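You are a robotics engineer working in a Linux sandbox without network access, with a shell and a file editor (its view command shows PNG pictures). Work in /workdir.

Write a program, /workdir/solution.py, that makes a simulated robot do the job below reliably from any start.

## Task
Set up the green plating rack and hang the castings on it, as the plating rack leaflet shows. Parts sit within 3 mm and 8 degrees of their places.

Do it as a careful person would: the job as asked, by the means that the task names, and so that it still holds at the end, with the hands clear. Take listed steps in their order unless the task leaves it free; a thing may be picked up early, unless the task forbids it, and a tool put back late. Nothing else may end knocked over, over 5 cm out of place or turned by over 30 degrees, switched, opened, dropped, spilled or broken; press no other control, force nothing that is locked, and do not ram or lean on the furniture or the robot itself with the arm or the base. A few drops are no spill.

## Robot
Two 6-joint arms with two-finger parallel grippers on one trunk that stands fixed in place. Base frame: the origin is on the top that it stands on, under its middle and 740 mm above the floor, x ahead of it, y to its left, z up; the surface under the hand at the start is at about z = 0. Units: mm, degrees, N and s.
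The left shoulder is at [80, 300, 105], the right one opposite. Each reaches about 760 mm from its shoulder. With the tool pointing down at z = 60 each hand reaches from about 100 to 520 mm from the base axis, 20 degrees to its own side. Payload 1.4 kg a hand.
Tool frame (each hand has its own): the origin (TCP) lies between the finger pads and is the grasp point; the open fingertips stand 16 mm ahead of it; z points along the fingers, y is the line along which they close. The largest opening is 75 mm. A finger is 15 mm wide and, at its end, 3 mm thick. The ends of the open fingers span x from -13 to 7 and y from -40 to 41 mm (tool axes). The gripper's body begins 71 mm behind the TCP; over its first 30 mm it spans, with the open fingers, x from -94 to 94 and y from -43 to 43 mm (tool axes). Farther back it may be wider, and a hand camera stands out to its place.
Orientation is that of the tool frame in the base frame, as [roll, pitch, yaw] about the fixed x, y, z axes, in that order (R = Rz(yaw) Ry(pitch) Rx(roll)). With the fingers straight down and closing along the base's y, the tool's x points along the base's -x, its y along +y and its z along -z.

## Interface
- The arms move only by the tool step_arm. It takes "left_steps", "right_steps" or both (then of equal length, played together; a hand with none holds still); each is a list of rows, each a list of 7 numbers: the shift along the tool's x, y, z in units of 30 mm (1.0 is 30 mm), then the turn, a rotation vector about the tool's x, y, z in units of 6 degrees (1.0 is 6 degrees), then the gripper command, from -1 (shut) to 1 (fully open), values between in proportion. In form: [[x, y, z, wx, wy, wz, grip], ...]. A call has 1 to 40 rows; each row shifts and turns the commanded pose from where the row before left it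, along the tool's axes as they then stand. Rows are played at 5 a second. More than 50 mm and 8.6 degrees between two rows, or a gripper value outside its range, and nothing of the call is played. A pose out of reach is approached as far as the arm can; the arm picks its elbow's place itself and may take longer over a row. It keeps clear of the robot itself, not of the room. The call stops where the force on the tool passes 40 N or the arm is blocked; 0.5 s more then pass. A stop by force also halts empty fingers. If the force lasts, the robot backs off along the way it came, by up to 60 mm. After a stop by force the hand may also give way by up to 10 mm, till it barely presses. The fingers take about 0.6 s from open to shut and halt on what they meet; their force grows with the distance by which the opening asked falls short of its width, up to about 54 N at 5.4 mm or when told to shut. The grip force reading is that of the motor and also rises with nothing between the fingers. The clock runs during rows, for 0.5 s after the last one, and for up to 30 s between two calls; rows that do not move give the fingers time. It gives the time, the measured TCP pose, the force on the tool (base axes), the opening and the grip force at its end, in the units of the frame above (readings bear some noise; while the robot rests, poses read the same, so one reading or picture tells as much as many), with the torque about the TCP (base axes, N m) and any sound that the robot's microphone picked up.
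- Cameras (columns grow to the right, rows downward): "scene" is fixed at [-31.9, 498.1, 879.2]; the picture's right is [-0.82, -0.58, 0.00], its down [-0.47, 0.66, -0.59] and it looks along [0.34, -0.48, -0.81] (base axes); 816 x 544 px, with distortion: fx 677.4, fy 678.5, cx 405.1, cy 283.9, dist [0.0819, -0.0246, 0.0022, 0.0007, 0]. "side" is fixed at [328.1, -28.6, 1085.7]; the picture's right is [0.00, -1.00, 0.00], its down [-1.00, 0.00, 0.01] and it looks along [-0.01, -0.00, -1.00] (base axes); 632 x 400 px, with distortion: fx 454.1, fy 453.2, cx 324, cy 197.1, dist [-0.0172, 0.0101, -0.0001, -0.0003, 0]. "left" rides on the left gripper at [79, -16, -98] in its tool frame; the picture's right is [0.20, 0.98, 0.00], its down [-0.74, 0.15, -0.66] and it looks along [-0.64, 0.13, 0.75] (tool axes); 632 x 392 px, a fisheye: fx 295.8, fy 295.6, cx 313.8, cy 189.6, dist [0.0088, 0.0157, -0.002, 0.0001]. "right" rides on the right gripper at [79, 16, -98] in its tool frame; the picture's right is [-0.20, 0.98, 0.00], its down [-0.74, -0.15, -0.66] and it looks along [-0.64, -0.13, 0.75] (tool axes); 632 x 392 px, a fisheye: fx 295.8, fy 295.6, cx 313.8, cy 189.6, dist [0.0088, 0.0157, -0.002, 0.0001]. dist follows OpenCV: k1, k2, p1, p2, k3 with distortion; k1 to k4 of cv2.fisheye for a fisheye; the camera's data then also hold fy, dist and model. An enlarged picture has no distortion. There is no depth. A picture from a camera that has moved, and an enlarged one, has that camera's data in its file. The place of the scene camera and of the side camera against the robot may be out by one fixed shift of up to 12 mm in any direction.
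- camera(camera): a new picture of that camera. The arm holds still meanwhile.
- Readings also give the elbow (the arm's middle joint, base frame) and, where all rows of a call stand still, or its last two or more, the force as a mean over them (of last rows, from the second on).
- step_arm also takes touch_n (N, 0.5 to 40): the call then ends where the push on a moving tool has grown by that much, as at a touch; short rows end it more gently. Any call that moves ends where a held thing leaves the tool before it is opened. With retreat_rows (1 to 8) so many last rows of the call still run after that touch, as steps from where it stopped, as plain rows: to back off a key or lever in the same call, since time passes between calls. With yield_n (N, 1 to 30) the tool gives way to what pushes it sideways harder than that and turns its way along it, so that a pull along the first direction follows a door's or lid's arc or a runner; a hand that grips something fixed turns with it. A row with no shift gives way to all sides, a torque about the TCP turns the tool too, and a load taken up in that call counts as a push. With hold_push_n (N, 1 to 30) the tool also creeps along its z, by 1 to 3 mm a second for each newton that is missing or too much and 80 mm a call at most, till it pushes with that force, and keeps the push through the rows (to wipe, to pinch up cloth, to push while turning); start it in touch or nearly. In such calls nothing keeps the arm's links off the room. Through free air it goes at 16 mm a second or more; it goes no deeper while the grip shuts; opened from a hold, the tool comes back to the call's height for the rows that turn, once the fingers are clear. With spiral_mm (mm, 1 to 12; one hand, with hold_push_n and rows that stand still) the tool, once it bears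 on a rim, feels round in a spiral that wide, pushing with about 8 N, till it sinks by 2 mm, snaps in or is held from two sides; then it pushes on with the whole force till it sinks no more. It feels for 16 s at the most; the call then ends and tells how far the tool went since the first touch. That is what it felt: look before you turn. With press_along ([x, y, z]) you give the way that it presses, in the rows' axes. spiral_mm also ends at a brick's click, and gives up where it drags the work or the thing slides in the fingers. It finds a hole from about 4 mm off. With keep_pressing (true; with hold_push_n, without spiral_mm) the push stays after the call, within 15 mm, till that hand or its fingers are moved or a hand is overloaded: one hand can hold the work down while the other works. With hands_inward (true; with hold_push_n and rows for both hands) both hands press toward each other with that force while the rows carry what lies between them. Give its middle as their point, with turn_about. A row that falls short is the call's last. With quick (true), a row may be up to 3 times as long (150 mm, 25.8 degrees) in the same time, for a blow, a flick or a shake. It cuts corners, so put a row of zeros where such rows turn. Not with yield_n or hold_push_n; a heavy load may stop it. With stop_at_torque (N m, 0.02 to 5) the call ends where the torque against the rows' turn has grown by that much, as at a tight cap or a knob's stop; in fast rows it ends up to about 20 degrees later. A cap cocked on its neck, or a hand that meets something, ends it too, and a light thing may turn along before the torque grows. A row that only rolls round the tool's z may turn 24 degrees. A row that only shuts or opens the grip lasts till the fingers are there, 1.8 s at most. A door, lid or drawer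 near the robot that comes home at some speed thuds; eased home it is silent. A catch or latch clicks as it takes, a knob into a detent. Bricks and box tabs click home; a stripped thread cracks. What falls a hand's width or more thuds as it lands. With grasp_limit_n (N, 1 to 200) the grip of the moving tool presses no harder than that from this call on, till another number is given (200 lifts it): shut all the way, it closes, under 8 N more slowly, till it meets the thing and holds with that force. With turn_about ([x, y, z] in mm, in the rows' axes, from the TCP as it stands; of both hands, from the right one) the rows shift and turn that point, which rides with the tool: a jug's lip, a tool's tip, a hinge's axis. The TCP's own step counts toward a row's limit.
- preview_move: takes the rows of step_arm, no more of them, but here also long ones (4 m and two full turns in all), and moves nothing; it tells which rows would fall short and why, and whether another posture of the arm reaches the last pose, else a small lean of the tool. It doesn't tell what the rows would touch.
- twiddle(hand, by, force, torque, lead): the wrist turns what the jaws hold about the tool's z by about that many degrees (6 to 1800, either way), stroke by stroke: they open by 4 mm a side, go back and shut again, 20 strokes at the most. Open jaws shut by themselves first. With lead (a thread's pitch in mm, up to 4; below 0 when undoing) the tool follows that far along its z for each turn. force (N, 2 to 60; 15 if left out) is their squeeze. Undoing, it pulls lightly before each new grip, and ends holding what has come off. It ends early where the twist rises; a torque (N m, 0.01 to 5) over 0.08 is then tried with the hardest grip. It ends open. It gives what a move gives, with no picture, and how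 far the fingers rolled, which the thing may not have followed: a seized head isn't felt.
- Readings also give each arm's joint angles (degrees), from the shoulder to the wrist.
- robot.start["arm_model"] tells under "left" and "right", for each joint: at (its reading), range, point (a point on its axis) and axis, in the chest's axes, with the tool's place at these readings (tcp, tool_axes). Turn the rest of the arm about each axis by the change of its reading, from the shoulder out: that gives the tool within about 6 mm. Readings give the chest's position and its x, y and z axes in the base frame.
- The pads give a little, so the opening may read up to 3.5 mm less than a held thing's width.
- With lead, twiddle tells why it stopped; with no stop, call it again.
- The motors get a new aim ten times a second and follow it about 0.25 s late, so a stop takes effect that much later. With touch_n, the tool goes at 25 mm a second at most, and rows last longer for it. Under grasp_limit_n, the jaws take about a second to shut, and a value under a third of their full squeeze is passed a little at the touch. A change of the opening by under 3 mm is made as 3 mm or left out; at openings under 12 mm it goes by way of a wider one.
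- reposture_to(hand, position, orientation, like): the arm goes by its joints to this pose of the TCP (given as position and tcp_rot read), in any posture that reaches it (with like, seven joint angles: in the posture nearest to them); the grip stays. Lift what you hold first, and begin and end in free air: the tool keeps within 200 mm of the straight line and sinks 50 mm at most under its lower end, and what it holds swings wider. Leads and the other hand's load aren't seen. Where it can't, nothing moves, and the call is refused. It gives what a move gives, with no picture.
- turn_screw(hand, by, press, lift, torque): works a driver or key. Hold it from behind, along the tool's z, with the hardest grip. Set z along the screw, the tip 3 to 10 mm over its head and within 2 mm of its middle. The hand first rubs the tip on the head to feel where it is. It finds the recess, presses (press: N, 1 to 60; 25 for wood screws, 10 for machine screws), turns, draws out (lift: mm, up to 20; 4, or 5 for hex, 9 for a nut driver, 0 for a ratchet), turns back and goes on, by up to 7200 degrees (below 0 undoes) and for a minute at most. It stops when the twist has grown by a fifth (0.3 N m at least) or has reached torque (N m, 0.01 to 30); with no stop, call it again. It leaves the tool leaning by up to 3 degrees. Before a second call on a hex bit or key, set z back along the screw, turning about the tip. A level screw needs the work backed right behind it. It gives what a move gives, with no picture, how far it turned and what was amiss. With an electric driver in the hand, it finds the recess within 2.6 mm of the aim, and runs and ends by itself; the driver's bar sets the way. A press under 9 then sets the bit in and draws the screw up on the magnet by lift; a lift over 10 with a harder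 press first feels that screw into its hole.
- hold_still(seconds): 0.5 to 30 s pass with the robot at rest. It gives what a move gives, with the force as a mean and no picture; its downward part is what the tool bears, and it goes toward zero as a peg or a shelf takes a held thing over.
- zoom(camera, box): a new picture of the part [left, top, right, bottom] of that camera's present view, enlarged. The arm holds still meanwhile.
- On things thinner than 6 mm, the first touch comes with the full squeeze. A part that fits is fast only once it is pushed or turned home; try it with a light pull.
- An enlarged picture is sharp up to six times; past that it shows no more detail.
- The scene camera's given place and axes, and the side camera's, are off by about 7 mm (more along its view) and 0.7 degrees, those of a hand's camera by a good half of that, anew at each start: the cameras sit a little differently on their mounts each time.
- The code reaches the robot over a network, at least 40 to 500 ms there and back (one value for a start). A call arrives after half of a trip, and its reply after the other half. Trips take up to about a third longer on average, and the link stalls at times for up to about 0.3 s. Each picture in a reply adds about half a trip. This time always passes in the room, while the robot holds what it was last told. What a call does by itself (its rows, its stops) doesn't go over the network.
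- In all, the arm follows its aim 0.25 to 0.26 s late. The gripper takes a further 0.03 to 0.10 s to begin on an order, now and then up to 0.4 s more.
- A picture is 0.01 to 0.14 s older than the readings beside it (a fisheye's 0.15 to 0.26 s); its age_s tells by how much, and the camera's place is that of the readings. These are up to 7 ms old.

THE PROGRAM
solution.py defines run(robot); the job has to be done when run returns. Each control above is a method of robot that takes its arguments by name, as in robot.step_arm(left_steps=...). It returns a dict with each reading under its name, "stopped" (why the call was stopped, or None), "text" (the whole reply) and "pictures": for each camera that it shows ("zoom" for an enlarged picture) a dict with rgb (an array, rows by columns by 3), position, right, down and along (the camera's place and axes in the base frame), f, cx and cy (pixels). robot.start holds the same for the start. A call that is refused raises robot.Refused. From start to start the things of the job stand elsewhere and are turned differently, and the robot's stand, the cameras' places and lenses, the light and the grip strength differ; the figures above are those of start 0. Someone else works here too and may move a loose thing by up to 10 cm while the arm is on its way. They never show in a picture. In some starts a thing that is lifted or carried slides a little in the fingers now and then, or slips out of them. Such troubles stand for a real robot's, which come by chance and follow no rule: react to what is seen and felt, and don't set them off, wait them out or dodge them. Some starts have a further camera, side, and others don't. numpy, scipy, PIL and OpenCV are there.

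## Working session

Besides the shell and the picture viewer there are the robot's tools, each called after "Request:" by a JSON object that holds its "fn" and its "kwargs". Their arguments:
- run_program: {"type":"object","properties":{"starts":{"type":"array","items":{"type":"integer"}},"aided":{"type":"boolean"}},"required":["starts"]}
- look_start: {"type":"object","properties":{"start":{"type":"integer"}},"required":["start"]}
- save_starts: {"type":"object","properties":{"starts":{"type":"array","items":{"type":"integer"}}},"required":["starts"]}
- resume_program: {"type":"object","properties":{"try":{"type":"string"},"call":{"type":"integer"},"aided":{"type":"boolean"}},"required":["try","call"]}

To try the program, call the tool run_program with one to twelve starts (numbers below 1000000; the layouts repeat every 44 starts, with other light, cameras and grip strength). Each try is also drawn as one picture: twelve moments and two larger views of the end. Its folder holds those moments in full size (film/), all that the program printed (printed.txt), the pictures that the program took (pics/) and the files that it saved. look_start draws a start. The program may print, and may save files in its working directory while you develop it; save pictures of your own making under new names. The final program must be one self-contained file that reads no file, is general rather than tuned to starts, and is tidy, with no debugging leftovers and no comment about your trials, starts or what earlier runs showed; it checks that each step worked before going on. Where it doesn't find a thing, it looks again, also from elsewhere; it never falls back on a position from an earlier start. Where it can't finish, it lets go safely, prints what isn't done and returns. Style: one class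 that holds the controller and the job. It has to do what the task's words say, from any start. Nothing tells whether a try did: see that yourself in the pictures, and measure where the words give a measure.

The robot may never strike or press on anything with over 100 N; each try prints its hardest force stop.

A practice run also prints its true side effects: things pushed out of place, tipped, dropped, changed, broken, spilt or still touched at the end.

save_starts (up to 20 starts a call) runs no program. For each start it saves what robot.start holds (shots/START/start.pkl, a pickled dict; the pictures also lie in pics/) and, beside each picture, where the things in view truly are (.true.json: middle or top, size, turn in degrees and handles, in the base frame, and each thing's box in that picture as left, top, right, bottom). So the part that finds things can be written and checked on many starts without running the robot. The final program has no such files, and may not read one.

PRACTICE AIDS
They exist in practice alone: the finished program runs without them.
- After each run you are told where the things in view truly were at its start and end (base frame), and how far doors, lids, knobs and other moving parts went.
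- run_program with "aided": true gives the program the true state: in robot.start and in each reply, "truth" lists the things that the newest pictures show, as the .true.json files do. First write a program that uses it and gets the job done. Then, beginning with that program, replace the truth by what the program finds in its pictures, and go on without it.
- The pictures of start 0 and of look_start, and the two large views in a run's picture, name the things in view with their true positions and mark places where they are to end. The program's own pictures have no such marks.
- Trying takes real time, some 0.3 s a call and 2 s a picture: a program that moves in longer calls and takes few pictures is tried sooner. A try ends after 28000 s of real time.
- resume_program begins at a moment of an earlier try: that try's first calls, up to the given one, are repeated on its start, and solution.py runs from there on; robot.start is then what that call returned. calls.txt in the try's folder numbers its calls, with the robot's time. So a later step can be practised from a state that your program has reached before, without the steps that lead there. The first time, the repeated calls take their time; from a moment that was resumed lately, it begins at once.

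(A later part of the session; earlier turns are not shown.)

```bash
cd /workdir && cat src/p5.py
```

```text
    # ------------------------------------------------------------ planning

    def way_in(self, kind, tool, on_rack):
        """The tool's poses, from far to near, by which it comes to `tool`."""
        if on_rack:
            shifts = [(-42, 0, 14), (-21, 0, 7), (0, 0, 6)] if kind in RADIUS else [(0, 0, 34), (0, 0, 23)]
            shifts = np.array(shifts) @ self.rack.pose[:3, :3].T
        else:
            shifts = np.outer([45, 25, 9], unit(UP - tool[:3, 1] * tool[2, 1]))
        return [frame(*shift) @ tool for shift in shifts] + [tool]

    def best_reach(self, arm, kind, pose, grasp, on_rack, ignored=None):
        """The best tool pose for a grasp on a part at `pose`, with its cost; None if there is no room or reach."""
        others = self.robot_balls([])
        offsets = self.errors[arm.part][:6]
        tools = pose @ LIKENESSES[kind] @ grasp.pose
        q = angles_for(arm.side, tools) - offsets
        costs = 5 * abs(np.arcsin(np.clip(tools[:, 2, 1], -1, 1))) + norm(q[:, 4:] / [70, 120], axis=1)
        costs[(leeway(q) < .5) | (tools[:, 2, 2] > .1)] = np.inf
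        best = None
        for tool, cost in sorted(zip(tools, costs), key=lambda pair: pair[1]):
            poses = self.way_in(kind, tool, on_rack)[::-1] + [tool @ frame(z=-BACK_OFF)] * on_rack
            path = angles_for(arm.side, np.array(poses)) - offsets
            spare, room, doubtful = leeway(path).min(), 2.5, False
            cost += max(0, 9 - spare) / 3 + max(0, 60 - path[0, 2]) / 12
            if spare < .5 or best and cost >= best.cost:
                continue
            for at, angles in zip(poses, path):
                balls = self.body_balls(arm, angles, at, grasp.width + SPARE_OPENING)
                room = self.gap(balls, others, [ignored], room)
                doubtful |= self.clutter_gap(balls, True) < 0
                if room < -1.5:
                    break
            else:
                cost += (2.5 - room) / 2 + 4 * doubtful + TIGHT * (room < 0 or spare < 3)
                if not best or cost < best.cost:
                    best = Bag(tool=tool, cost=cost)
        return best

    def best_turn(self, seat, yaw):
        """The best arm and grasp for turning a hook that stands in its socket by `yaw` off its heading."""
        options = []
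        for arm, grasp in itertools.product(self.arms, TURNING_GRASPS):
            reaches = list(itertools.takewhile(bool, (
                self.best_reach(arm, 'hook', self.rack.pose @ seat.pose @ frame(rz=angle), grasp, True, seat.thing)
                for angle in (yaw, yaw / 2, 0))))
            if len(reaches) == 3:
                options.append(Bag(arm=arm, grasp=grasp, cost=grasp.cost + max(reach.cost for reach in reaches)))
        return cheapest(options)

    def best_seating(self, arm, seat, grasp):
        """How a part held so goes into its seat.  A hook may go in askew if it can be turned afterwards."""
        for yaw in sorted(range(-120, 121, 10), key=abs) if seat.kind == 'hook' else [0]:
            reach = self.best_reach(arm, seat.kind, self.rack.pose @ seat.pose @ frame(rz=yaw), grasp, True, arm.held)
            if reach and (yaw == 0 or self.best_turn(seat, yaw)):
                reach.cost += abs(yaw) / 30 + 2 * (yaw != 0)
                return reach
        return None

    def free_places(self, thing):
        """Poses on the bare table at which a part could be set down, nearest first."""
        balls, others = SHAPES[thing.kind].balls, self.robot_balls(self.arms)
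        rests = resting(thing.kind)
        now = int(np.argmax([rest[2, :3] @ thing.pose[2, :3] for rest in rests]))
        spots = np.mgrid[170:440:45., -400:410:45.].reshape(2, -1).T
        for spot in sorted(spots, key=lambda spot: norm(spot - thing.pose[:2, 3])):
            for number, yaw in itertools.product({now if thing.kind == 'hook' else 0, now}, range(0, 360, 30)):
                pose = frame(*spot, rz=yaw) @ rests[number]
                around = np.c_[apply(pose, balls[:, :3])[:, :2], np.full((len(balls), 2), 27)]
                if self.top_under(pose[:3, 3]) == 0 and self.gap(around, others, [thing], 0.) >= 0:
                    yield pose

    def tries_with(self, arm, grasp, pose):
        return sum(name == arm.name and tried is grasp and norm(at - pose[:3, 3]) < 15 for name, tried, at in self.tries)

    def plan(self, seat):
        """Which part to take for a seat, with which arm and grasp, and where to set it down first if need be."""
        kind = seat.kind
        pairs = list(itertools.product(self.arms, GRASPS[kind]))
        finals = [(arm, grasp, reach.cost) for arm, grasp in pairs if (reach := self.best_seating(arm, seat, grasp))]

        def picks(thing, pose, choices):
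            return [Bag(arm=arm, grasp=grasp, thing=thing, via=None,
                        cost=cost + grasp.cost + reach.cost + pose[0, 3] / 100 + 4 * self.tries_with(arm, grasp, pose))
                    for arm, grasp, cost in choices if (reach := self.best_reach(arm, kind, pose, grasp, False, thing))]

        options = [pick for thing in self.loose(kind) for pick in picks(thing, thing.pose, finals)]
        if not finals or any(pick.cost < TIGHT for pick in options):
            return cheapest(options)
        for thing in self.loose(kind):
            enough = len(options) + 12
            firsts = sorted(picks(thing, thing.pose, [(*pair, 0) for pair in pairs]), key=lambda pick: pick.cost)
            for pose in self.free_places(thing) if firsts else ():
                first, down = next(((pick, reach) for pick in firsts if (
                    reach := self.best_reach(pick.arm, kind, pose, pick.grasp, False, thing))), (None, None))
                second = first and cheapest(picks(thing, pose, finals))
                if second:
                    options.append(Bag(**{**vars(first), 'via': pose, 'cost': (first.cost + down.cost) / 2 + second.cost}))
                if len(options) > enough:
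                    break
        return cheapest(options)

    # ------------------------------------------------------------ taking and placing

    def sight_part(self, arm, thing, near, doubt):
        """Measures a part anew, around the point `near`, with a hand's camera."""
        shape = SHAPES[thing.kind]
        points = apply(thing.pose, shape.balls[:, :3])
        view = self.look_at(arm.name, points[norm(points - near, axis=1) < 75], 5 + 3 * doubt)
        hidden = self.masked_for(view, thing)
        sigmas = [doubt, doubt, .8, .4, .4, doubt / 2] if thing.kind == 'bar' else [doubt, doubt, min(doubt, 2), 1.5, 1.5, 2 * doubt]
        found = best_fit(view, shape, [thing.pose], sigmas, hidden)
        if found.score < GOOD_SCORE[shape.colour]:
            return False
        if thing.kind == 'bar':
            found = self.refit(view, SHAPES['prongs'], thing, found, view)
        thing.pose = found.pose
        thing.on_rack = inv(self.rack.pose) @ found.pose
        return True

    @staticmethod
    def holds_well(arm):
        return -3.5 < arm.opening - arm.width < 2

    def sight_held(self, arm, view=None):
        """Measures how the part lies between the fingers; gives the fit, if there is one."""
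        shape, tool = SHAPES[arm.held.kind], self.tool_pose(arm)
        if not self.holds_well(arm):
            raise Setback(f'the {arm.name} hand has lost the {arm.held.kind}')
        points = apply(arm.hold, shape.balls[:, :3])
        view = view or self.look_at(arm.name, apply(tool, points[points[:, 0] > -45]), 10)
        self.carry_along()
        hidden = self.masked_for(view, arm.held)
        askew = 3 if arm.held.kind in RADIUS else .5
        fits = []
        for tip in (0, 14, -14, 30, -30):
            guess = frame(z=12, ry=tip) @ frame(z=-12) @ arm.hold
            cov = spread([2, .5, 2, askew, 4, askew], inv(guess) @ frame(z=12))
            fits.append(fit(view, shape, tool @ guess, cov, hidden))
            if fits[-1].score > GOOD_SCORE[shape.colour] + .15:
                break
        found = max(fits, key=lambda found: found.score + .1 * (found is fits[0]))
        if found.score < GOOD_SCORE[shape.colour]:
            return None
        arm.hold = inv(tool) @ found.pose
        self.carry_along()
        return found

    def watch(self, arm, thing, tool):
        """Stands the idle arm where its camera will see from the side a part that `arm` brings to the rack."""
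        idle, goal, shape = self.other(arm), self.solve(arm, tool), SHAPES[thing.kind]
        if arm.held:
            thing.pose = tool @ arm.hold
        middle = thing.pose[:3, 3]
        busy_ray = unit(middle - (tool @ arm.mount)[:3, 3])
        others = self.room_for(arm, tool)

        def promise(q):
            camera = self.tool_pose(idle, q) @ idle.mount
            seen = apply(inv(camera), middle)
            framed = seen[2] > 0 and (abs(seen[:2] / seen[2] - [0, -.2]) < [.6, .25]).all()
            return framed * norm(np.cross(busy_ray, unit(middle - camera[:3, 3])))

        def merit(q):
            posed = self.tool_pose(idle, q)
            balls = self.body_balls(idle, q, posed, idle.opening)
            if balls[:, 2].min() < 95 or self.gap(balls, others, [thing], 20., True) < 20:
                return -1.
            view = Bag(name=idle.name, rgb=np.zeros((200, 200)), f=500., centre=np.zeros(2), pose=posed @ idle.mount)
            view.centre = 100 - project(view, middle)
            view.hidden = self.robot_mask(view, [(idle, q, posed), (arm, goal, tool)])
            shown, whole = (len(outline(view, shape, thing.pose, hidden)[0])
                            for hidden in (self.masked_for(view, thing), 0 * view.hidden))
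            return promise(q) * shown / max(1, whole)

        best, best_merit = idle.q, merit(idle.q) if promise(idle.q) else 0.
        if best_merit < .18:
            around = np.random.default_rng(0).uniform([-35, -3, -25, -35, -35, -100], [35, 45, 25, 3, 35, 100], (3000, 6))
            postures = (q for q in PARKED + [self.idle_swing(idle) + 12 * idle.side, 0, 0, 0, 0, 0] + around
                        if promise(q) > .5)
            merits = ((q, value) for q in postures if (value := merit(q)) >= 0)
            best = max([(best, best_merit + .05), *itertools.islice(merits, 20)], key=lambda pair: pair[1])[0]
        self.carry_along()
        if best is not idle.q:
            self.travel(idle, best)

    def sight_at_rack(self, arm, thing):
        """Measures a part against the rack: across its line of sight with this hand, and along it with the other."""
        shape = SHAPES[thing.kind]
        self.carry_along()
        try:
            side_view = self.sight_rack(self.other(arm), thing.pose[:3, 3])
            side_pose = inv(self.rack.pose) @ side_view.pose
        except Setback:
            side_view = None
        view = self.sight_rack(arm)
        if arm.held:
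            found = self.sight_held(arm, view)
        else:
            found = fit(view, shape, thing.pose, spread([1.5] * 3 + SEAT_PLAY[thing.kind]), self.masked_for(view, thing))
        if not found or found.score < GOOD_SCORE[shape.colour]:
            return False
        if thing.kind == 'bar':
            found = self.refit(view, SHAPES['prongs'], thing, found, view)
        if side_view:
            side_view.pose = self.rack.pose @ side_pose
            side_view.hidden = self.robot_mask(side_view)
            found = self.refit(side_view, shape, thing, found, view)
        thing.on_rack = inv(self.rack.pose) @ found.pose
        if arm.held:
            arm.hold = inv(self.tool_pose(arm)) @ found.pose
        self.carry_along()
        return True

    def refit(self, view, shape, thing, found, first_view):
        """Improves a fit, chiefly along the line of sight of the view that it came from."""
        camera = apply(inv(found.pose), first_view.pose[:3, 3])
        spot = np.array([0, 60 * np.sign(camera[1]) * (thing.kind == 'bar'), 0])
        ray = unit(spot - camera)
        cov = found.cov + spread([.35] * 3 + [.4 * play for play in SEAT_PLAY[thing.kind]], frame(*spot))
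        cov[:3, :3] += 3 ** 2 * np.outer(ray, ray)
        better = fit(view, shape, found.pose, cov, self.masked_for(view, thing), (7, 5, 4, 3, 3))
        return better if better.score > GOOD_SCORE[shape.colour] else found

    def pick(self, arm, thing, grasp):
        """Closes a hand on a part, looking at it twice on the way."""
        on_rack = thing.seat is not None
        reach = self.best_reach(arm, thing.kind, thing.pose, grasp, on_rack, thing)
        if not reach:
            raise Setback(f'no room to take the {thing.kind}')
        self.make_way(arm, reach.tool)
        grip = inv(thing.pose) @ reach.tool
        self.travel(arm, self.solve(arm, self.way_in(thing.kind, reach.tool, on_rack)[0]), grasp.width + SPARE_OPENING)
        arm.way_out = [self.tool_pose(arm)]
        for doubt, part in ((4, slice(1, -1)), (1, slice(-1, None))):
            if not self.sight_part(arm, thing, reach.tool[:3, 3], doubt) and doubt > 1:
                self.forget(thing)
                raise Setback(f'the {thing.kind} is not where it was')
            self.glide(arm, self.way_in(thing.kind, thing.pose @ grip, on_rack)[part], 7.)
        target = thing.pose @ grip
        self.settle(arm, target, target @ frame(z=12), [1.2, 1.8, 1.2, 2.5, 3, 2.5])
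        hold = inv(self.tool_pose(arm)) @ thing.pose
        self.set_grip(arm, 0)
        arm.held, arm.width, arm.hold = thing, grasp.width, frame(*(hold - inv(grip))[:3] @ grip[:, 3] * [1, 0, 1]) @ inv(grip)
        if not self.holds_well(arm):
            raise Setback(f'the fingers missed the {thing.kind}')

    def lift(self, arm):
        tool = self.tool_pose(arm)
        heights = [height for height in (20, 45) if leeway(self.solve(arm, frame(z=height) @ tool)) > 0]
        self.glide(arm, [frame(z=max(heights, default=10)) @ tool], 10., free=False)
        arm.way_out = []
        if arm.held.kind not in RADIUS or not self.holds_well(arm):
            self.sight_held(arm)

    def let_go(self, arm):
        self.carry_along()
        thing, arm.held = arm.held, None
        thing.on_rack = inv(self.rack.pose) @ thing.pose
        self.set_grip(arm, arm.width + SPARE_OPENING)
        arm.way_out = [self.tool_pose(arm) @ frame(z=-BACK_OFF)]
        self.back_out(arm)

    def back_out(self, arm):
        poses, arm.way_out = [pose for pose in arm.way_out if leeway(self.solve(arm, pose)) > 0], []
        if poses:
            self.glide(arm, poses, 10., free=False)

    def held_grasp(self, arm):
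        return Bag(pose=inv(arm.hold), width=arm.width)

    def set_down(self, arm, places):
        """Sets the held part down on the table, at the handiest of the first few places that are within reach."""
        reaches = (self.best_reach(arm, arm.held.kind, pose, self.held_grasp(arm), False, arm.held) for pose in places)
        reach = cheapest(itertools.islice(filter(None, reaches), 15))
        if not reach:
            raise Setback(f'no room to set the {arm.held.kind} down')
        target = reach.tool
        self.travel(arm, self.solve(arm, frame(z=35) @ target))
        arm.way_out = [self.tool_pose(arm)]
        self.glide(arm, [frame(z=7) @ target])
        self.glide(arm, [target], 4., free=False)
        self.settle(arm, target, frame(*(target @ arm.hold)[:3, 3]), [5, 5, 1, 1.5, 1.5, 5], False)
        self.let_go(arm)

    def bring(self, arm, place, tolerance=None, about=np.eye(4), look=False, pace=6., free=True):
        """Brings the held part to a pose in the rack's frame, optionally with a fresh look before the last nudges."""
        self.glide(arm, [self.rack.pose @ place @ inv(arm.hold)], pace, free)
        if look:
            self.sight_at_rack(arm, arm.held)
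        if tolerance:
            point = self.rack.pose @ frame(*(place @ about)[:3, 3])
            self.settle(arm, self.rack.pose @ place @ inv(arm.hold), point, tolerance, free)

    def held_miss(self, arm, place):
        return twist(inv(self.rack.pose @ place) @ self.tool_pose(arm) @ arm.hold)

    def lay_bar(self, arm, place):
        """Dips the bar's near end into its pocket, slides it to the pocket's end wall, and lowers the far end."""
        end = np.sign(inv(arm.hold)[1, 3])
        corner = frame(0, end * 115.5, -9)

        def tilted(along, up, tilt):
            return place @ corner @ frame(0, end * along, up, rx=-end * tilt) @ inv(corner)

        self.bring(arm, tilted(-5.5, 22, 3), [.8, 2, 2.5, .8, 2, .4], look=True)
        self.bring(arm, tilted(-5, 9, 3), [.8, 3, 2.5, .8, 2, .4], frame(y=-end * 60), free=False)
        self.bring(arm, tilted(2, 8, 3), pace=3., free=False)
        self.bring(arm, tilted(1.5, 0, 0), pace=3., look=True, free=False)
        miss = self.held_miss(arm, place)
        return miss[2] + 2 * abs(miss[3]) < 9

    def hang_casting(self, arm, place):
        """Threads the casting over the prong's lip and lowers it on to the prong."""
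        self.bring(arm, frame(-21, 0, 7) @ place, [4, 2, 2, 4, 3, 3])
        self.bring(arm, frame(0, 0, 6) @ place, [1.5, 1.5, 2.5, 4, 2.5, 2], look=True)
        self.bring(arm, frame(0, 0, 1) @ place, [.6, 1.2, 1.3, 4, 2.5, 2], pace=3., free=False)
        miss = self.held_miss(arm, place)
        return abs(miss[0]) < 2 and norm(miss[1:3]) < 5

    def plant_hook(self, arm, place):
        """Lowers the hook's stem into the socket."""
        tip = frame(z=-24)
        self.bring(arm, frame(z=23) @ place, [.6, .6, 2, 1, 1, 3], tip, look=True)
        self.bring(arm, frame(z=12) @ place, [1, 1, 3, 1, 1, 3], tip, pace=3., free=False)
        self.bring(arm, frame(z=-1) @ place, pace=3., look=True, free=False)
        miss = self.held_miss(arm, place)
        return miss[2] < 6 and norm(miss[:2]) < 3 and norm(miss[3:5]) < 8

    def seat_part(self, arm, seat):
        """Carries the held part to its seat, puts it in and lets go."""
        thing = arm.held
        put = {'bar': self.lay_bar, 'hook': self.plant_hook}.get(seat.kind, self.hang_casting)
        for _ in range(5):
            reach = self.best_seating(arm, seat, self.held_grasp(arm))
            if not reach:
                break
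            place = inv(self.rack.pose) @ reach.tool @ arm.hold
            self.watch(arm, thing, self.way_in(seat.kind, reach.tool, True)[-2])
            self.travel(arm, self.solve(arm, self.way_in(seat.kind, reach.tool, True)[0]))
            self.sight_held(arm, self.sight_rack(arm))
            target = self.rack.pose @ place @ inv(arm.hold)
            if abs(twist(inv(reach.tool) @ target)).max() > 7:
                continue
            arm.way_out = self.way_in(seat.kind, target, True)[-2::-1]
            if put(arm, place):
                thing.seat, seat.thing, thing.on_rack = seat, thing, place
                self.let_go(arm)
                return
            self.back_out(arm)
        raise Setback(f'the {seat.kind} does not go into its seat')

    def seat_miss(self, seat):
        """How far, in mm and in degrees, a seat's part was last seen from its place."""
        off = inv(seat.pose) @ seat.thing.on_rack
        angle = np.degrees(np.arccos(min(1, abs(off[0, 0])))) if seat.kind in RADIUS else norm(twist(off)[3:])
        return norm(off[:3, 3]), angle

    def inspect(self, arm, seat):
        """Checks with a hand's camera that a part is in its seat."""
        if not self.sight_at_rack(arm, seat.thing):
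            self.forget(seat.thing)
            raise Setback(f'the {seat.kind} has not stayed in its seat')

    def turn_hook(self, seat):
        """Takes a hook that stands in its socket by the collar, and turns its curl to the back."""
        yaw = heading(seat.thing.on_rack)
        turn = self.best_turn(seat, yaw)
        if not turn:
            raise Setback('no room to turn the hook')
        arm = turn.arm
        self.pick(arm, seat.thing, turn.grasp)
        tool = self.tool_pose(arm)
        axis = frame(*(tool @ arm.hold)[:3, 3])
        yaw = heading(inv(self.rack.pose) @ tool @ arm.hold)
        self.glide(arm, [axis @ frame(rz=-angle) @ inv(axis) @ tool for angle in np.linspace(0, yaw, 8)[1:]], 10., free=False)
        self.bring(arm, frame(z=-.5) @ seat.pose, [2, 2, 1.5, 3, 3, 1.2], free=False)
        self.let_go(arm)
        self.inspect(arm, seat)

    # ------------------------------------------------------------ the job

    def is_done(self, seat):
        return bool(seat.thing) and (np.array(self.seat_miss(seat)) < [2.4, 6]).all()

    def take_out(self, seat):
        """Takes a part that does not sit well off the rack again."""
        thing = seat.thing
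        choice = cheapest([Bag(arm=arm, grasp=grasp, cost=grasp.cost + reach.cost)
                           for arm, grasp in itertools.product(self.arms, GRASPS[seat.kind])
                           if (reach := self.best_reach(arm, seat.kind, thing.pose, grasp, True, thing))])
        if not choice:
            raise Setback(f'no room to put the {seat.kind} right')
        self.pick(choice.arm, thing, choice.grasp)
        thing.seat = seat.thing = None
        choice.arm.way_out = self.way_in(seat.kind, self.tool_pose(choice.arm), True)[-2::-1]
        self.back_out(choice.arm)
        self.sight_held(choice.arm)

    def fetch(self, seat):
        """Takes up a part for a seat, or moves one to where it can be taken up the right way."""
        plan = not self.in_doubt and self.plan(seat)
        if not plan:
            self.survey()
            plan = self.plan(seat)
        if not plan:
            raise Setback(f'no {seat.kind} can be taken')
        self.tries.append((plan.arm.name, plan.grasp, plan.thing.pose[:3, 3]))
        self.pick(plan.arm, plan.thing, plan.grasp)
        self.lift(plan.arm)
        if plan.via is not None:
            self.set_down(plan.arm, [plan.via])

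    def work_on(self, seat):
        if seat.thing and seat.kind == 'hook':
            self.turn_hook(seat)
        elif seat.thing:
            self.take_out(seat)
        elif not any(arm.held for arm in self.arms):
            self.fetch(seat)
        for arm in self.arms:
            if arm.held:
                self.seat_part(arm, seat)
                self.inspect(arm, seat)

    def recover(self):
        """Brings both hands clear and empty after a setback."""
        for arm, _ in itertools.product(self.arms, range(4)):
            try:
                if arm.held and not self.holds_well(arm):
                    self.forget(arm.held)
                    arm.held = None
                    self.set_grip(arm, arm.width + SPARE_OPENING)
                self.back_out(arm)
                if arm.held:
                    self.set_down(arm, self.free_places(arm.held))
            except Setback as setback:
                print(setback)

    def fill(self, seat):
        for _ in range(6):
            if self.is_done(seat) or seat.base and not seat.base.thing:
                return
            try:
                self.work_on(seat)
            except Setback as setback:
                print(setback)
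                self.recover()

    def run(self):
        self.get_ready()
        for seat in self.seats:
            self.fill(seat)
        for arm in self.arms:
            self.park(arm)


def run(robot):
    PlatingRackJob(robot).run()
```

```bash
cd /workdir && cat src/p2.py; cat src/over.txt src/dbg.txt t.py
```

```text
# ---------------------------------------------------------------- fitting shapes to pictures
# A view is a picture without distortion: rgb, f, centre, the camera's pose, and a mask of what the robot hides.

EDGE_STRENGTH = {'green': .03, 'copper': .035, 'gold': .035, 'silver': .018, 'pale': .02, 'dark': .03}


def pixels(view, local):
    return local[..., :2] / np.maximum(local[..., 2:], 1) * view.f + view.centre


def project(view, points):
    return pixels(view, apply(inv(view.pose), points))


def ground(view, pixel, height):
    """Where the ray through a pixel is at that height."""
    ray = view.pose[:3, :3] @ np.r_[pixel - view.centre, view.f]
    return view.pose[:3, 3] + ray * (height - view.pose[2, 3]) / min(ray[2], -1e-3)


def sample(image, at, outside=0):
    return cv2.remap(image, at.astype(np.float32), None, cv2.INTER_LINEAR, borderValue=outside)


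def clipped(hull, level):
    """The part of a hull in which `level`, given at its corners, is positive."""
    keep = level > 0
    if keep.all() or not keep.any():
        return hull[keep]
    shares = level[keep] / (level[keep] - level[~keep, None])
    return np.unique(np.vstack([hull[keep], *(hull[keep] + (hull[~keep, None] - hull[keep]) * shares[..., None])]), axis=0)


def paint(view, hulls, pose=np.eye(4), mask=None, before=None):
    """Marks the pixels that these hulls cover, optionally only with what is nearer than the point `before`."""
    mask = np.zeros(view.rgb.shape[:2], np.uint8) if mask is None else mask
    limit = np.array([0, 0, 1e5]) if before is None else apply(inv(view.pose), before)
    for hull in apply(inv(view.pose) @ pose, hulls):
        hull = clipped(hull, hull[:, 2] - 15)
        hull = clipped(hull, (limit - hull) @ limit)
        if len(hull):
            cv2.fillConvexPoly(mask, cv2.convexHull((8 * pixels(view, hull)).round().astype(np.int32)), 1, cv2.LINE_8, 3)
    return mask


def grown(mask, by):
    return cv2.dilate(mask, np.ones((2 * int(by) + 1,) * 2, np.uint8))


def tint(view, colour):
    """A picture that is the brighter the more a pixel has of this colour."""
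    if colour not in view.cache:
        red, green, blue = cv2.split(cv2.GaussianBlur(view.rgb.astype(np.float32), (0, 0), .9))
        if colour == 'green':
            value = (green - np.maximum(red, blue)) / (green + 30)
        elif colour in ('copper', 'gold'):
            value = (red - blue) / (red + blue + 25)
        elif colour == 'silver':
            value = np.log(red + green + blue + 90) + 2 * (blue - red) / (red + blue + 100)
        else:
            value = np.log(red + green + blue + 90) * (-1 if colour == 'dark' else 1)
        view.cache[colour] = value
    return view.cache[colour]


def edge_response(view, colour, at, normals):
    """How well the picture shows, at each pixel in `at`, an edge of that colour with that row's normal (1: just)."""
    if ('slope', colour) not in view.cache:
        value = tint(view, colour) / (-8 * EDGE_STRENGTH[colour])
        view.cache['slope', colour] = np.dstack([cv2.Sobel(value, -1, 1, 0), cv2.Sobel(value, -1, 0, 1)])
    slope = sample(view.cache['slope', colour], at)
    nx, ny = normals.astype(np.float32).T[:, :, None]
    across, along = slope[..., 0] * nx + slope[..., 1] * ny, slope[..., 1] * nx - slope[..., 0] * ny
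    return (abs(across) if colour == 'silver' else across) - .8 * abs(along)


def outline(view, shape, pose, hidden):
    """The visible points of a shape's outline: in its own frame, as pixels, with their outward normals."""
    to_camera = inv(view.pose) @ pose
    edges = shape.edges
    normals = unit(np.cross(edges[:, 3:6], edges[:, :3] - inv(to_camera)[:3, 3]))
    edges, normals = np.vstack([edges, edges]), np.vstack([normals, -normals])
    keep = ((normals * edges[:, 6:9]).sum(1) >= 0) & ((normals * edges[:, 9:12]).sum(1) >= 0)
    points = (edges[:, :3] + normals * edges[:, 12:])[keep]
    normals = unit(normals[keep] @ to_camera[:2, :3].T)
    local = apply(to_camera, points)
    at = pixels(view, local)
    keep = np.nonzero((local[:, 2] > 20) & (at > 5).all(1) & (at < np.subtract(hidden.shape[::-1], 6)).all(1))[0]
    covered = paint(view, shape.hulls, pose, hidden.copy())
    for step in (1.7, 3.5):
        probe = (at[keep] + step * normals[keep]).round().astype(int)
        keep = keep[covered[probe[:, 1], probe[:, 0]] == 0]
    return points[keep], at[keep], normals[keep]


def sensitivity(view, pose, points, normals):
    """How far each point's pixel moves along its normal for a small motion of the shape."""
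    to_camera = inv(view.pose) @ pose
    local = apply(to_camera, points)
    rows = np.c_[normals, -(normals * local[:, :2]).sum(1) / local[:, 2]] * view.f / local[:, 2:] @ to_camera[:3, :3]
    return np.c_[rows, np.radians(np.cross(points, rows))]


def slide(view, shape, pose, cov, hidden):
    """Moves a pose, within what its covariance allows, by the shift in the picture that suits its outline best."""
    points, at, normals = outline(view, shape, pose, hidden)
    if len(points) < 12:
        return 0., pose
    moves = sensitivity(view, pose, np.tile(points.mean(0), (2, 1)), np.eye(2))
    blur = moves @ cov @ moves.T + np.eye(2)
    reach = np.minimum(np.ceil(1.5 * np.sqrt(np.diag(blur))), 45)
    shifts = 2 * np.mgrid[-reach[0]:reach[0] + 1, -reach[1]:reach[1] + 1].transpose(1, 2, 0)
    some = slice(None, None, 1 + len(at) // 160)
    response = edge_response(view, shape.colour, at[some, None] + shifts.reshape(-1, 2), normals[some])
    score = cv2.GaussianBlur(np.clip(response, 0, 1.5).mean(0).reshape(shifts.shape[:2]), (0, 0), .8)
    score = score * np.exp(-.03 * (shifts @ inv(blur) * shifts).sum(-1))
    return score.max(), pose @ frame(*cov @ moves.T @ inv(blur) @ shifts.reshape(-1, 2)[score.argmax()])


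def nearest_edges(view, colour, at, normals, reach):
    """For each outline pixel, how far along its normal the likeliest edge lies, and whether there is one."""
    steps = np.arange(-reach - 1., reach + 2)
    response = edge_response(view, colour, at[:, None] + steps[:, None] * normals[:, None], normals)
    before, here, after = response[:, :-2], response[:, 1:-1], response[:, 2:]
    merit = ((here >= before) & (here > after) & (here > 1)) * np.sqrt(abs(here)) * np.exp(-(steps[1:-1] / reach) ** 2)
    best = np.arange(len(at)), merit.argmax(1)
    bend = np.minimum(before[best] - 2 * here[best] + after[best], -1e-6)
    return steps[1:-1][best[1]] + np.clip((before[best] - after[best]) / (2 * bend), -.5, .5), merit[best] > 0


def fit(view, shape, guess, cov, hidden, reaches=(12, 9, 7, 5, 4, 3), start=None):
    """Fits a shape's pose to a view.  The score is the share of its visible outline that lies on an edge."""
    pose = slide(view, shape, guess, cov, hidden)[1] if start is None else start
    prior = information = inv(cov)
    for reach in reaches:
        points, at, normals = outline(view, shape, pose, hidden)
        count = len(points)
        if count < 12:
            return Bag(pose=guess, cov=cov, score=0., count=count)
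        offsets, found = nearest_edges(view, shape.colour, at, normals, reach)
        points, normals, targets = points[found], normals[found], (at + offsets[:, None] * normals)[found]
        for _ in range(3):
            misses = ((targets - project(view, apply(pose, points))) * normals).sum(1)
            weights = (3 / reach) ** 2 / (1 + (4 * misses / reach) ** 2) / 2
            rows = sensitivity(view, pose, points, normals)
            information = rows.T @ (rows * weights[:, None]) + prior
            pull = rows.T @ (weights * misses) - prior @ twist(inv(guess) @ pose)
            pose = pose @ frame(*np.linalg.solve(information, pull))
    return Bag(pose=pose, cov=inv(information), score=(abs(misses) < 1.5).sum() / count, count=count)


def best_fit(view, shape, guesses, sigmas, hidden):
    """The best fit from several guesses, each uncertain by `sigmas` in upright axes."""
    starts = []
    for guess in guesses:
        cov = spread(sigmas, inv(guess) @ frame(*guess[:3, 3]))
        starts.append((*slide(view, shape, guess, cov, hidden), guess, cov))
    starts.sort(key=lambda start: -start[0])
    fits = [fit(view, shape, guess, cov, hidden, start=pose) for _, pose, guess, cov in starts[:4]]
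    return max(fits, key=lambda found: found.score * found.count / (found.count + 30))


def support(view, shape, pose, hidden):
    """How strongly the picture shows a shape's outline just where it is."""
    _, at, normals = outline(view, shape, pose, hidden)
    if len(at) < 8:
        return 0.
    near = at[:, None] + np.arange(-1.5, 1.6)[:, None] * normals[:, None]
    return np.clip(edge_response(view, shape.colour, near, normals).max(1), 0, 2).mean()


def rack_guesses(view):
    """Level poses at which the rack's frame covers the most green."""
    blur = 4 * view.f / max(250, norm(view.pose[:3, 3] - [350, 0, 100]))
    green = cv2.resize((tint(view, 'green') > .12).astype(np.uint8), None, fx=.5, fy=.5)
    green = cv2.morphologyEx(green, cv2.MORPH_TOPHAT, np.ones((2 * int(2.5 * blur) + 1,) * 2, np.uint8))
    nearness = np.pad(np.exp(-np.square(cv2.distanceTransform(1 - green, cv2.DIST_L2, 3) / blur)), 1)
    places = np.mgrid[150:600:9., -500:500:9., 0:1].reshape(3, -1).T
    to_camera, guesses = inv(view.pose), []
    for yaw in range(0, 360, 6):
        points = apply(to_camera @ frame(rz=yaw), SHAPES['frame'].balls[::7, :3])
        at = pixels(view, points + (places @ to_camera[:3, :3].T)[:, None]) / 2 + 1.5
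        at = np.clip(at, 0, np.subtract(nearness.shape[::-1], 1)).astype(int)
        score = nearness[at[..., 1], at[..., 0]].mean(1)
        guesses.append((score.max(), frame(*places[score.argmax()], rz=yaw)))
    return [pose for _, pose in sorted(guesses, key=lambda guess: -guess[0])[:4]]


def table_and_clutter(view):
    """The pixels that show the bare table, and those that show something light or coloured on it."""
    smooth = cv2.GaussianBlur(np.dstack([tint(view, 'pale'), 4 * tint(view, 'copper')]), (0, 0), 1.)
    slope = np.sqrt((cv2.Sobel(smooth, -1, 1, 0) ** 2 + cv2.Sobel(smooth, -1, 0, 1) ** 2).sum(-1)) / 8
    near = (paint(view, [CORNERS * [180, 420, 0] + [270, 0, 0]]) > 0) & (view.hidden == 0)
    calm = (slope < max(.011, 1.8 * np.median(slope[near]))) & (view.hidden == 0)
    off = smooth - np.median(smooth[near & calm], 0)
    light, colour = off[..., 0], abs(off[..., 1])
    labels, count = ndimage.label(ndimage.binary_opening(calm & (colour < .2) & (abs(light + .07) < .33), np.ones((5, 5))))
    typical = np.bincount(labels[near & (abs(light) < .13) & (colour < .08)], minlength=count + 1)
    bare = ndimage.binary_dilation((typical > 50)[labels] & (labels > 0), iterations=2)
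    return bare, ~bare & ((light > -.1) | (colour > .1) & (light > -.35))


def blobs(view, mask, height):
    """The patches of a mask as they would lie at that height: middle, heading, length, width and mean colour."""
    count, labels, stats, _ = cv2.connectedComponentsWithStats(
        cv2.morphologyEx(mask.astype(np.uint8), cv2.MORPH_CLOSE, np.ones((3, 3), np.uint8)))
    for label in range(1, count):
        if stats[label, cv2.CC_STAT_AREA] < 20:
            continue
        rows, columns = np.nonzero(labels == label)
        rays = np.c_[np.c_[columns, rows] - view.centre, np.full(len(rows), view.f)] @ view.pose[:3, :3].T
        if (unit(rays)[:, 2] > -.3).any():
            continue
        spots = view.pose[:2, 3] + rays[:, :2] * (height - view.pose[2, 3]) / rays[:, 2:]
        middle, sides, angle = cv2.minAreaRect(spots.astype(np.float32))
        yield Bag(middle=np.r_[middle, height], heading=angle + 90 * (sides[1] > sides[0]), length=max(sides),
                  width=min(sides), rgb=view.rgb[rows, columns].mean(0))

def over(v,items,size=420,crop=True,hidden=None,txt=''):
    hd=v.hidden if hidden is None else hidden
    U=[outline(v,s,T,hd)[1] for s,T in items];h,w=v.rgb.shape[:2];lo=np.zeros(2);n=max(h,w)
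    if crop and items:
        a=np.clip(project(v,apply(items[0][1],items[0][0].hulls.reshape(-1,3))),0,[w,h]);n=min(n,np.ptp(a,axis=0).max()*1.35+16);lo=(a.min(0)+a.max(0)-n)/2
    z=size/n;g=(255*(v.rgb[...,::-1]/255.)**.7).astype(np.uint8);g[...,0][hd>0]=g[...,0][hd>0]*.7+60
    im=cv2.warpAffine(g,np.array([[z,0,-z*lo[0]],[0,z,-z*lo[1]]]),(size,size if crop and items else int(h*z)),flags=cv2.INTER_CUBIC)
    for u in U:
        for x in u: cv2.circle(im,tuple(((x-lo)*z*8).round().astype(int)),6,(255,0,255),-1,16,3)
    cv2.putText(im,txt,(2,12),0,.42,(0,255,255));return im
def tile(ims,n):
    h=max(i.shape[0] for i in ims);w=max(i.shape[1] for i in ims);M=np.zeros((h*((len(ims)+n-1)//n),w*n,3),np.uint8)
    for k,i in enumerate(ims): M[k//n*h:k//n*h+i.shape[0],k%n*w:k%n*w+i.shape[1]]=i
    return M

# ---- development logging
import pickle,time,sys,traceback,os
np.set_printoptions(suppress=True,linewidth=200,precision=2)
LOG=open('log.txt','w');T0=time.time();D=Bag(tm={},rack=None,n=0,calls=0,t=0,fits=[],obs=[],mv=[])
def L(*a): print(f'[{D.calls} {D.t:.0f}s/{time.time()-T0:.0f}]',*a,file=LOG,flush=True)
class Spy:
    def __init__(s,r): s.r=r;s.start=r.start;s.Refused=r.Refused
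    def __getattr__(s,n):
        def f(**k):
            t0=time.time();r=getattr(s.r,n)(**k);D.tm[n]=D.tm.get(n,0)+np.array([1,time.time()-t0]);D.calls+=1;D.t=r.get('t',D.t)
            for t in r.get('truth') or []:
                if 'frame' in t['name'] and D.rack and t!=D.rack: L('!! RACK MOVED',t['centre'],t['yaw'],t['tilt'])
            if r.get('truth'): D.truth=r['truth'];D.rack=next((t for t in D.truth if 'frame' in t['name']),D.rack)
            if n!='zoom':
                D.last=r;ex=[l for l in r['text'].split('\n') if not l.startswith(('left_','right_','t:','chest','left joints','right joints','every row'))]
                if ex: L('  text',n,ex)
            return r
        return f
_fit,_best=fit,best_fit
def rec(view,shape,r,hidden,guess,cov):
    who=sys._getframe(2).f_code.co_name;k=next((k for k,s in SHAPES.items() if s is shape),shape.colour);n=len(D.fits)
    L(f'  fit#{n} {who} {k} v{view.id}{view.name} sc {r.score:.2f} n{r.count}',twist(inv(guess)@r.pose) if cov is not None else np.r_[r.pose[:3,3],heading(r.pose)].round(1))
    D.fits.append(dict(v=view.id,kind=k,who=who,pose=r.pose,guess=guess,cov=cov,cam=view.pose.copy(),score=r.score,count=r.count,hidden=cv2.imencode('.png',hidden)[1],
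        im=cv2.imencode('.jpg',over(view,[(shape,r.pose)],400,hidden=hidden,txt=f'#{n} {who} {k} {r.score:.2f}'))[1]))
def fit(view,shape,guess,cov,hidden,*a,**k):
    r=_fit(view,shape,guess,cov,hidden,*a,**k)
    if 'start' not in k: rec(view,shape,r,hidden,guess,cov)
    return r
def best_fit(view,shape,guesses,sig,hidden):
    r=_best(view,shape,guesses,sig,hidden);rec(view,shape,r,hidden,guesses,None);return r
def truly(seat):
    if not D.rack or seat.kind=='hook': return ''
    S=frame(*D.rack['centre'][:2],rz=D.rack['yaw']+90)@seat.pose@frame(-11*(seat.kind=='bar'))
    c=[np.r_[apply(inv(S),t['centre']),(t['yaw']-D.rack['yaw']+90)%180-90,t.get('tilt',0)] for t in D.truth if t['name'].endswith(seat.kind)]
    return 'TRUE '+str(min(c,key=lambda e:norm(e[:3])).round(1)) if c else ''
class Dbg(PlatingRackJob):
    def take_view(s,*a):
        v=super().take_view(*a);v.id=D.n;D.n+=1
        D.obs.append(dict(name=v.name,jpg=cv2.imencode('.jpg',v.rgb,[1,93,cv2.IMWRITE_JPEG_SAMPLING_FACTOR,cv2.IMWRITE_JPEG_SAMPLING_FACTOR_444])[1],f=v.f,centre=v.centre,pose=v.pose,hidden=cv2.imencode('.png',v.hidden)[1],call=D.calls));return v
    def sight_rack(s,arm,*a):
        v=super().sight_rack(arm,*a);D.mv.append(('rack',arm.name,arm.q,arm.aim,arm.play,inv(s.rack.pose)@v.pose,arm.mount));L('  rack',s.errors[-3:],'trim',twist(arm.trim));return v
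    def drive(s,arm,path,pace=30.,free=True):
        q0,a0=arm.q,arm.aim;super().drive(arm,path,pace,free);D.mv.append(('drive',arm.name,q0,a0,np.array(path),arm.aim,arm.q,pace,free))
    def settle(s,arm,target,about,tol,*a,**k):
        e=lambda:twist(inv(about)@s.tool_pose(arm)@inv(target)@about);e0=e();c=D.calls;super().settle(arm,target,about,tol,*a,**k);L('  settle',D.calls-c,e0.round(1),'->',e().round(1),'F',D.last[arm.name+'_force'])
    def plan(s,seat):
        p=super().plan(seat)
        if p: L('  ->',p.arm.name,p.thing.pose[:3,3].round(),'grasp',twist(p.grasp.pose).round(),'via',p.via is not None and (p.via[:3,3].round(),round(heading(p.via))),round(p.cost,1))
        return p
    def inspect(s,arm,seat):
        super().inspect(arm,seat);L('  MISS',seat.kind,(inv(seat.pose)@seat.thing.on_rack)[:3,3].round(1),np.round(s.seat_miss(seat),1),'yaw %.0f'%((heading(seat.thing.on_rack)+90)%180-90),truly(seat))
    def set_grip(s,arm,o): super().set_grip(arm,o);L('  grip',o,arm.opening)
    def held_miss(s,arm,p): m=super().held_miss(arm,p);L('  held_miss',m.round(1),'F',D.last[arm.name+'_force']);return m
    def dump(s):
        st={k:v for k,v in vars(s).items() if k not in('robot','lenses')}
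        for v in s.overviews: v.cache={}
        pickle.dump(dict(fits=D.fits,obs=D.obs,mv=D.mv,st=st,truth=getattr(D,'truth',None)),open('dbg.pkl','wb'))
def traced(name):
    f=getattr(Dbg,name)
    def g(s,*a,**k):
        L(name,*[getattr(x,'name',None) or getattr(x,'kind','') for x in a if isinstance(x,Bag)])
        try: return f(s,*a,**k)
        except Setback as e: L('!!',name,e);raise
    setattr(Dbg,name,g)
for n in('find_rack','calibrate_arm','survey','travel','pick','seat_part','set_down','recover','plan','inspect','turn_hook','take_out'):
    if hasattr(Dbg,n): traced(n)
def run(robot):
    if NOSIDE: robot.start['pictures'].pop('side',None)
    j=Dbg(Spy(robot))
    try: main(j)
    except Exception: L(traceback.format_exc());print(traceback.format_exc()[-250:])
    finally: L('TIME',D.tm);j.dump()
NOSIDE=False
def main(j):
    j.run()
    print([f'{s.kind[0]}{"%.1f/%.0f"%j.seat_miss(s) if s.thing else "-"}' for s in j.seats])
```

```bash
cd /workdir && cat v.py ed.py | cut -c1-220; ./lg.sh 19.3 | head -70 | cut -c1-200
```

```text
"""v.py run fit-numbers... | who=NAME | view=N | map"""
from dv import *
def rundir(r):
    a=str(r).split('.');return glob.glob(f'/workdir/runs/{int(a[0]):03d}_'+('start'+a[1] if a[1:] else '*'))[0]
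def load(r): return pickle.load(open(rundir(r)+'/dbg.pkl','rb'))
def getview(D,i):
    o=D['obs'][i];return Bag(name=o['name'],rgb=cv2.imdecode(o['jpg'],1),f=o['f'],centre=o['centre'],pose=o['pose'],cache={},hidden=cv2.imdecode(o['hidden'],0),id=i)
def job(D):
    j=object.__new__(PlatingRackJob);vars(j).update(D['st']);return j
def mapim(j,z=2):
    d=j.clutter_depth;im=np.dstack([(d>0)*np.where(j.clutter_tall,200,110)+30]*3).astype(np.uint8);im=cv2.resize(im,None,fx=z,fy=z,interpolation=0)
    for t in j.things:
        for H in apply(t.pose,SHAPES[t.kind].hulls): cv2.fillConvexPoly(im,cv2.convexHull(((H[:,:2]-MAP_LOW)[:,::-1]/MAP_CELL*z).astype(np.int32)),{'green':(0,200,0),'pale':(90,60,60),'silver':(255,255,255)}.get(SHAPES[t
    return im[::-1,::-1].copy()
if __name__=='__main__':
    ims=[];S=400;N=4
    for a in sys.argv[1:]:
        if a[0]=='r' and a[1].isdigit(): D=load(a[1:])
        elif a[0]=='s' and a[1:].isdigit(): S=int(a[1:]);N=1600//S
        elif a=='map': m=mapim(job(D));ims.append(cv2.resize(m,None,fx=S/800,fy=S/800,interpolation=cv2.INTER_AREA))
        elif a[0]=='v': ims.append(over(getview(D,int(a[1:])),[],S,txt=a))
        else:
            F=[D['fits'][int(a)]] if a.isdigit() else D['fits'][int(a.split(':')[0]):int(a.split(':')[1])] if ':' in a else [f for f in D['fits'] if a in f['who']+' '+f['kind']]
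            ims+=[cv2.resize(cv2.imdecode(f['im'],1),(S,S),interpolation=cv2.INTER_AREA) for f in F]
    show(ims,min(N,len(ims)))
def fullview(r,D,i,pxmm,T=None,cam=None):
    o=D['obs'][i];p=sorted(glob.glob(rundir(r)+'/pics/*zoom*.png'),key=lambda s:int(s.split('/')[-1].split('_')[0]))[i];rgb=cv2.imread(p)[...,::-1];v=getview(D,i);k=rgb.shape[1]/v.rgb.shape[1];J=json.load(open(p[:-4]+'.j
    k=min(1,pxmm*norm(T[:3,3]-cam[:3,3])/J['f']);w=mkview(dict(J,rgb=np.ascontiguousarray(rgb)),cam,k);w.hidden=cv2.resize(v.hidden,w.rgb.shape[1::-1],interpolation=0);w.name=v.name;return w
import glob
def rep(a,b,n=1):
    hit=[f for f in glob.glob('/workdir/src/*') if a in open(f).read()]
    assert len(hit)==1,(len(hit),a[:70]);s=open(hit[0]).read();assert n==0 or s.count(a)==n,(s.count(a),a[:70]);open(hit[0],'w').write(s.replace(a,b))
def span(a,z,b):
    hit=[f for f in glob.glob('/workdir/src/p*') if a in open(f).read()];assert len(hit)==1,(len(hit),a[:70])
    s=open(hit[0]).read();assert s.count(a)==1,a;i=s.index(a);j=s.index(z,i+1) if z else len(s);open(hit[0],'w').write(s[:i]+b+s[j:])
[2] fit#0 fingers dark .84 n191 [-6.04 -1.08 2.14 .28 .07 -.]
[5] fit#1 fingers dark .67 n190 [1.75 -2.6 -2.2 -.05 .05 .08]
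[6] find_rack
[6] travel left
[9] fit#2 find_rack frame v3scene .23 n213 [382.8 75.9 -11 137.]
[11] fit#3 find_rack frame v5side .97 n576 [333.1 101.5 -.2 -.9]
[11] calibrate_arm left
[11] travel left
[13] fit#4 fingers dark .86 n189 [0 0 -.11 .12 .08 .1]
[14] fit#5 rack green .97 n564 [-1.72 10.86 -3.99 2.03 -1.75 -2.14]
[14] rack [327.44 103.99 -1.74] trim [-.24 .16 -.07 0 .01 .]
[14] travel left
[16] fit#6 rack green .98 n425 [3.45 -9.11 2.79 -.84 -.42 -.26]
[16] rack [325.19 104.36 -1.34] trim [.14 .27 -.1 -.05 0 -.07]
[16] travel left
[18] fit#7 rack green .97 n556 [.53 -.36 1.77 .05 .38 .09]
[18] rack [326.99 102.82 -1.07] trim [.06 -.1 .02 -.05 .03 .07]
[18] travel left
[20] fit#8 rack green .97 n560 [.79 -.1 .51 -.02 -.2 -.2]
[20] rack [327.33 103.47 -.96] trim [.1 -.02 .08 0 .02 -.06]
[20] travel left
[22] fit#9 rack green .98 n454 [.14 -2.79 .82 -.45 .04 .02]
[22] rack [327.78 104.1 -.73] trim [.57 -.15 .2 -.04 .21 .09]
[22] travel left
[23] calibrate_arm right
[23] travel right
[25] fit#10 fingers dark .78 n189 [0 -.05 .09 .03 .05 -.03]
[26] fit#11 rack green .86 n402 [-7.23 -1.07 -3.22 .45 3.42 -.88]
[26] rack [330.74 106.84 -.02] trim [.16 .03 .1 0 0 -.05]
[26] travel right
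[28] fit#12 rack green .85 n551 [.83 2.64 1.65 .78 .29 .07]
[28] rack [332.98 110.04 .59] trim [.02 .02 -.11 .07 .02 -.09]
[28] travel right
[31] fit#13 rack green .90 n526 [3.88 -1.16 .93 -.14 -.45 .02]
[31] rack [332.39 109.16 .41] trim [.13 -.01 .03 -.03 .03 .05]
[31] travel right
[33] fit#14 rack green .88 n554 [1.03 .74 1.16 0 .05 -.4]
[33] rack [331.91 108.47 .19] trim [-.09 .08 -.13 -.03 -.1 -.09]
[33] travel right
[35] fit#15 rack green .86 n630 [.98 .64 -.46 -.04 -.17 .17]
[35] rack [332.05 108.75 .26] trim [-.04 -.05 -.22 .01 -.03 .06]
[35] travel right
[36] travel left
[38] fit#16 calibrate_fixed_camera green v18scene .98 n338 [-2.15 -10.6 2.45 -.41 -.03 -.52]
[39] fit#17 calibrate_fixed_camera green v19side .96 n575 [.94 -7.09 -.21 -.1 -.28 -1.15]
[39] survey
[39] travel right
[43] fit#18 find_tray tray v22scene .94 n110 [311.7 -119.6 .3 -1.9]
[43] fit#19 find_tray medium hoop v22scene .79 n121 [-.32 .78 -.17 -.02 .54 -.32]
[43] fit#20 find_tray medium hoop v22scene .82 n116 [-.33 .73 -.22 -.01 .33 -.42]
[43] fit#21 find_tray medium hoop v22scene .62 n118 [-.33 .78 -.22 -.02 .06 -.62]
[43] fit#22 find_tray medium hoop v22scene .48 n124 [-.46 .82 -.28 -.14 .39 -.55]
[43] fit#23 find_tray large hoop v22scene .00 n0 [0 0 0 0 0 .]
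[43] fit#24 find_tray large hoop v22scene .00 n0 [0 0 0 0 0 .]
[43] fit#25 find_tray large hoop v22scene .00 n0 [0 0 0 0 0 .]
[43] fit#26 find_tray large hoop v22scene .00 n0 [0 0 0 0 0 .]
[44] fit#27 identify ring v23scene .82 n145 [353.6 -236.5 12.4 -29.1]
[44] fit#28 identify hook v23scene .26 n145 [336.9 -229.9 5.9 17.]
[45] fit#29 identify ring v24scene .96 n113 [423 -104.1 11.8 4.9]
[45] fit#30 identify hook v24scene .28 n67 [428.5 -112 6.1 -154.1]
[46] fit#31 identify ring v25scene .00 n0 [362.6 -241.1 11.7 150.]
[46] fit#32 identify hook v25scene .09 n113 [391.7 -243.8 7.2 -120.7]
[47] fit#33 identify ring v26scene .31 n100 [62.9 119.1 11.3 170.9]
[47] fit#34 identify hook v26scene .98 n161 [63.6 89.5 6.5 166.9]
[48] fit#35 identify ring v27scene .83 n138 [109.8 -71.8 12 93.3]
[48] fit#36 identify hook v27scene .10 n129 [108.9 -75.9 6.4 71.5]
[49] fit#37 identify ring v28scene .51 n55 [205.7 201.8 3.4 1.]
[49] fit#38 identify hook v28scene .27 n52 [203.7 208.5 6.4 66.3]
[50] fit#39 find_tray tray v29side 1.00 n214 [311.9 -119 .6 -2.]
[50] fit#40 find_tray large hoop v29side .72 n167 [.3 -.2 .03 .09 -2.3 -.4]
```

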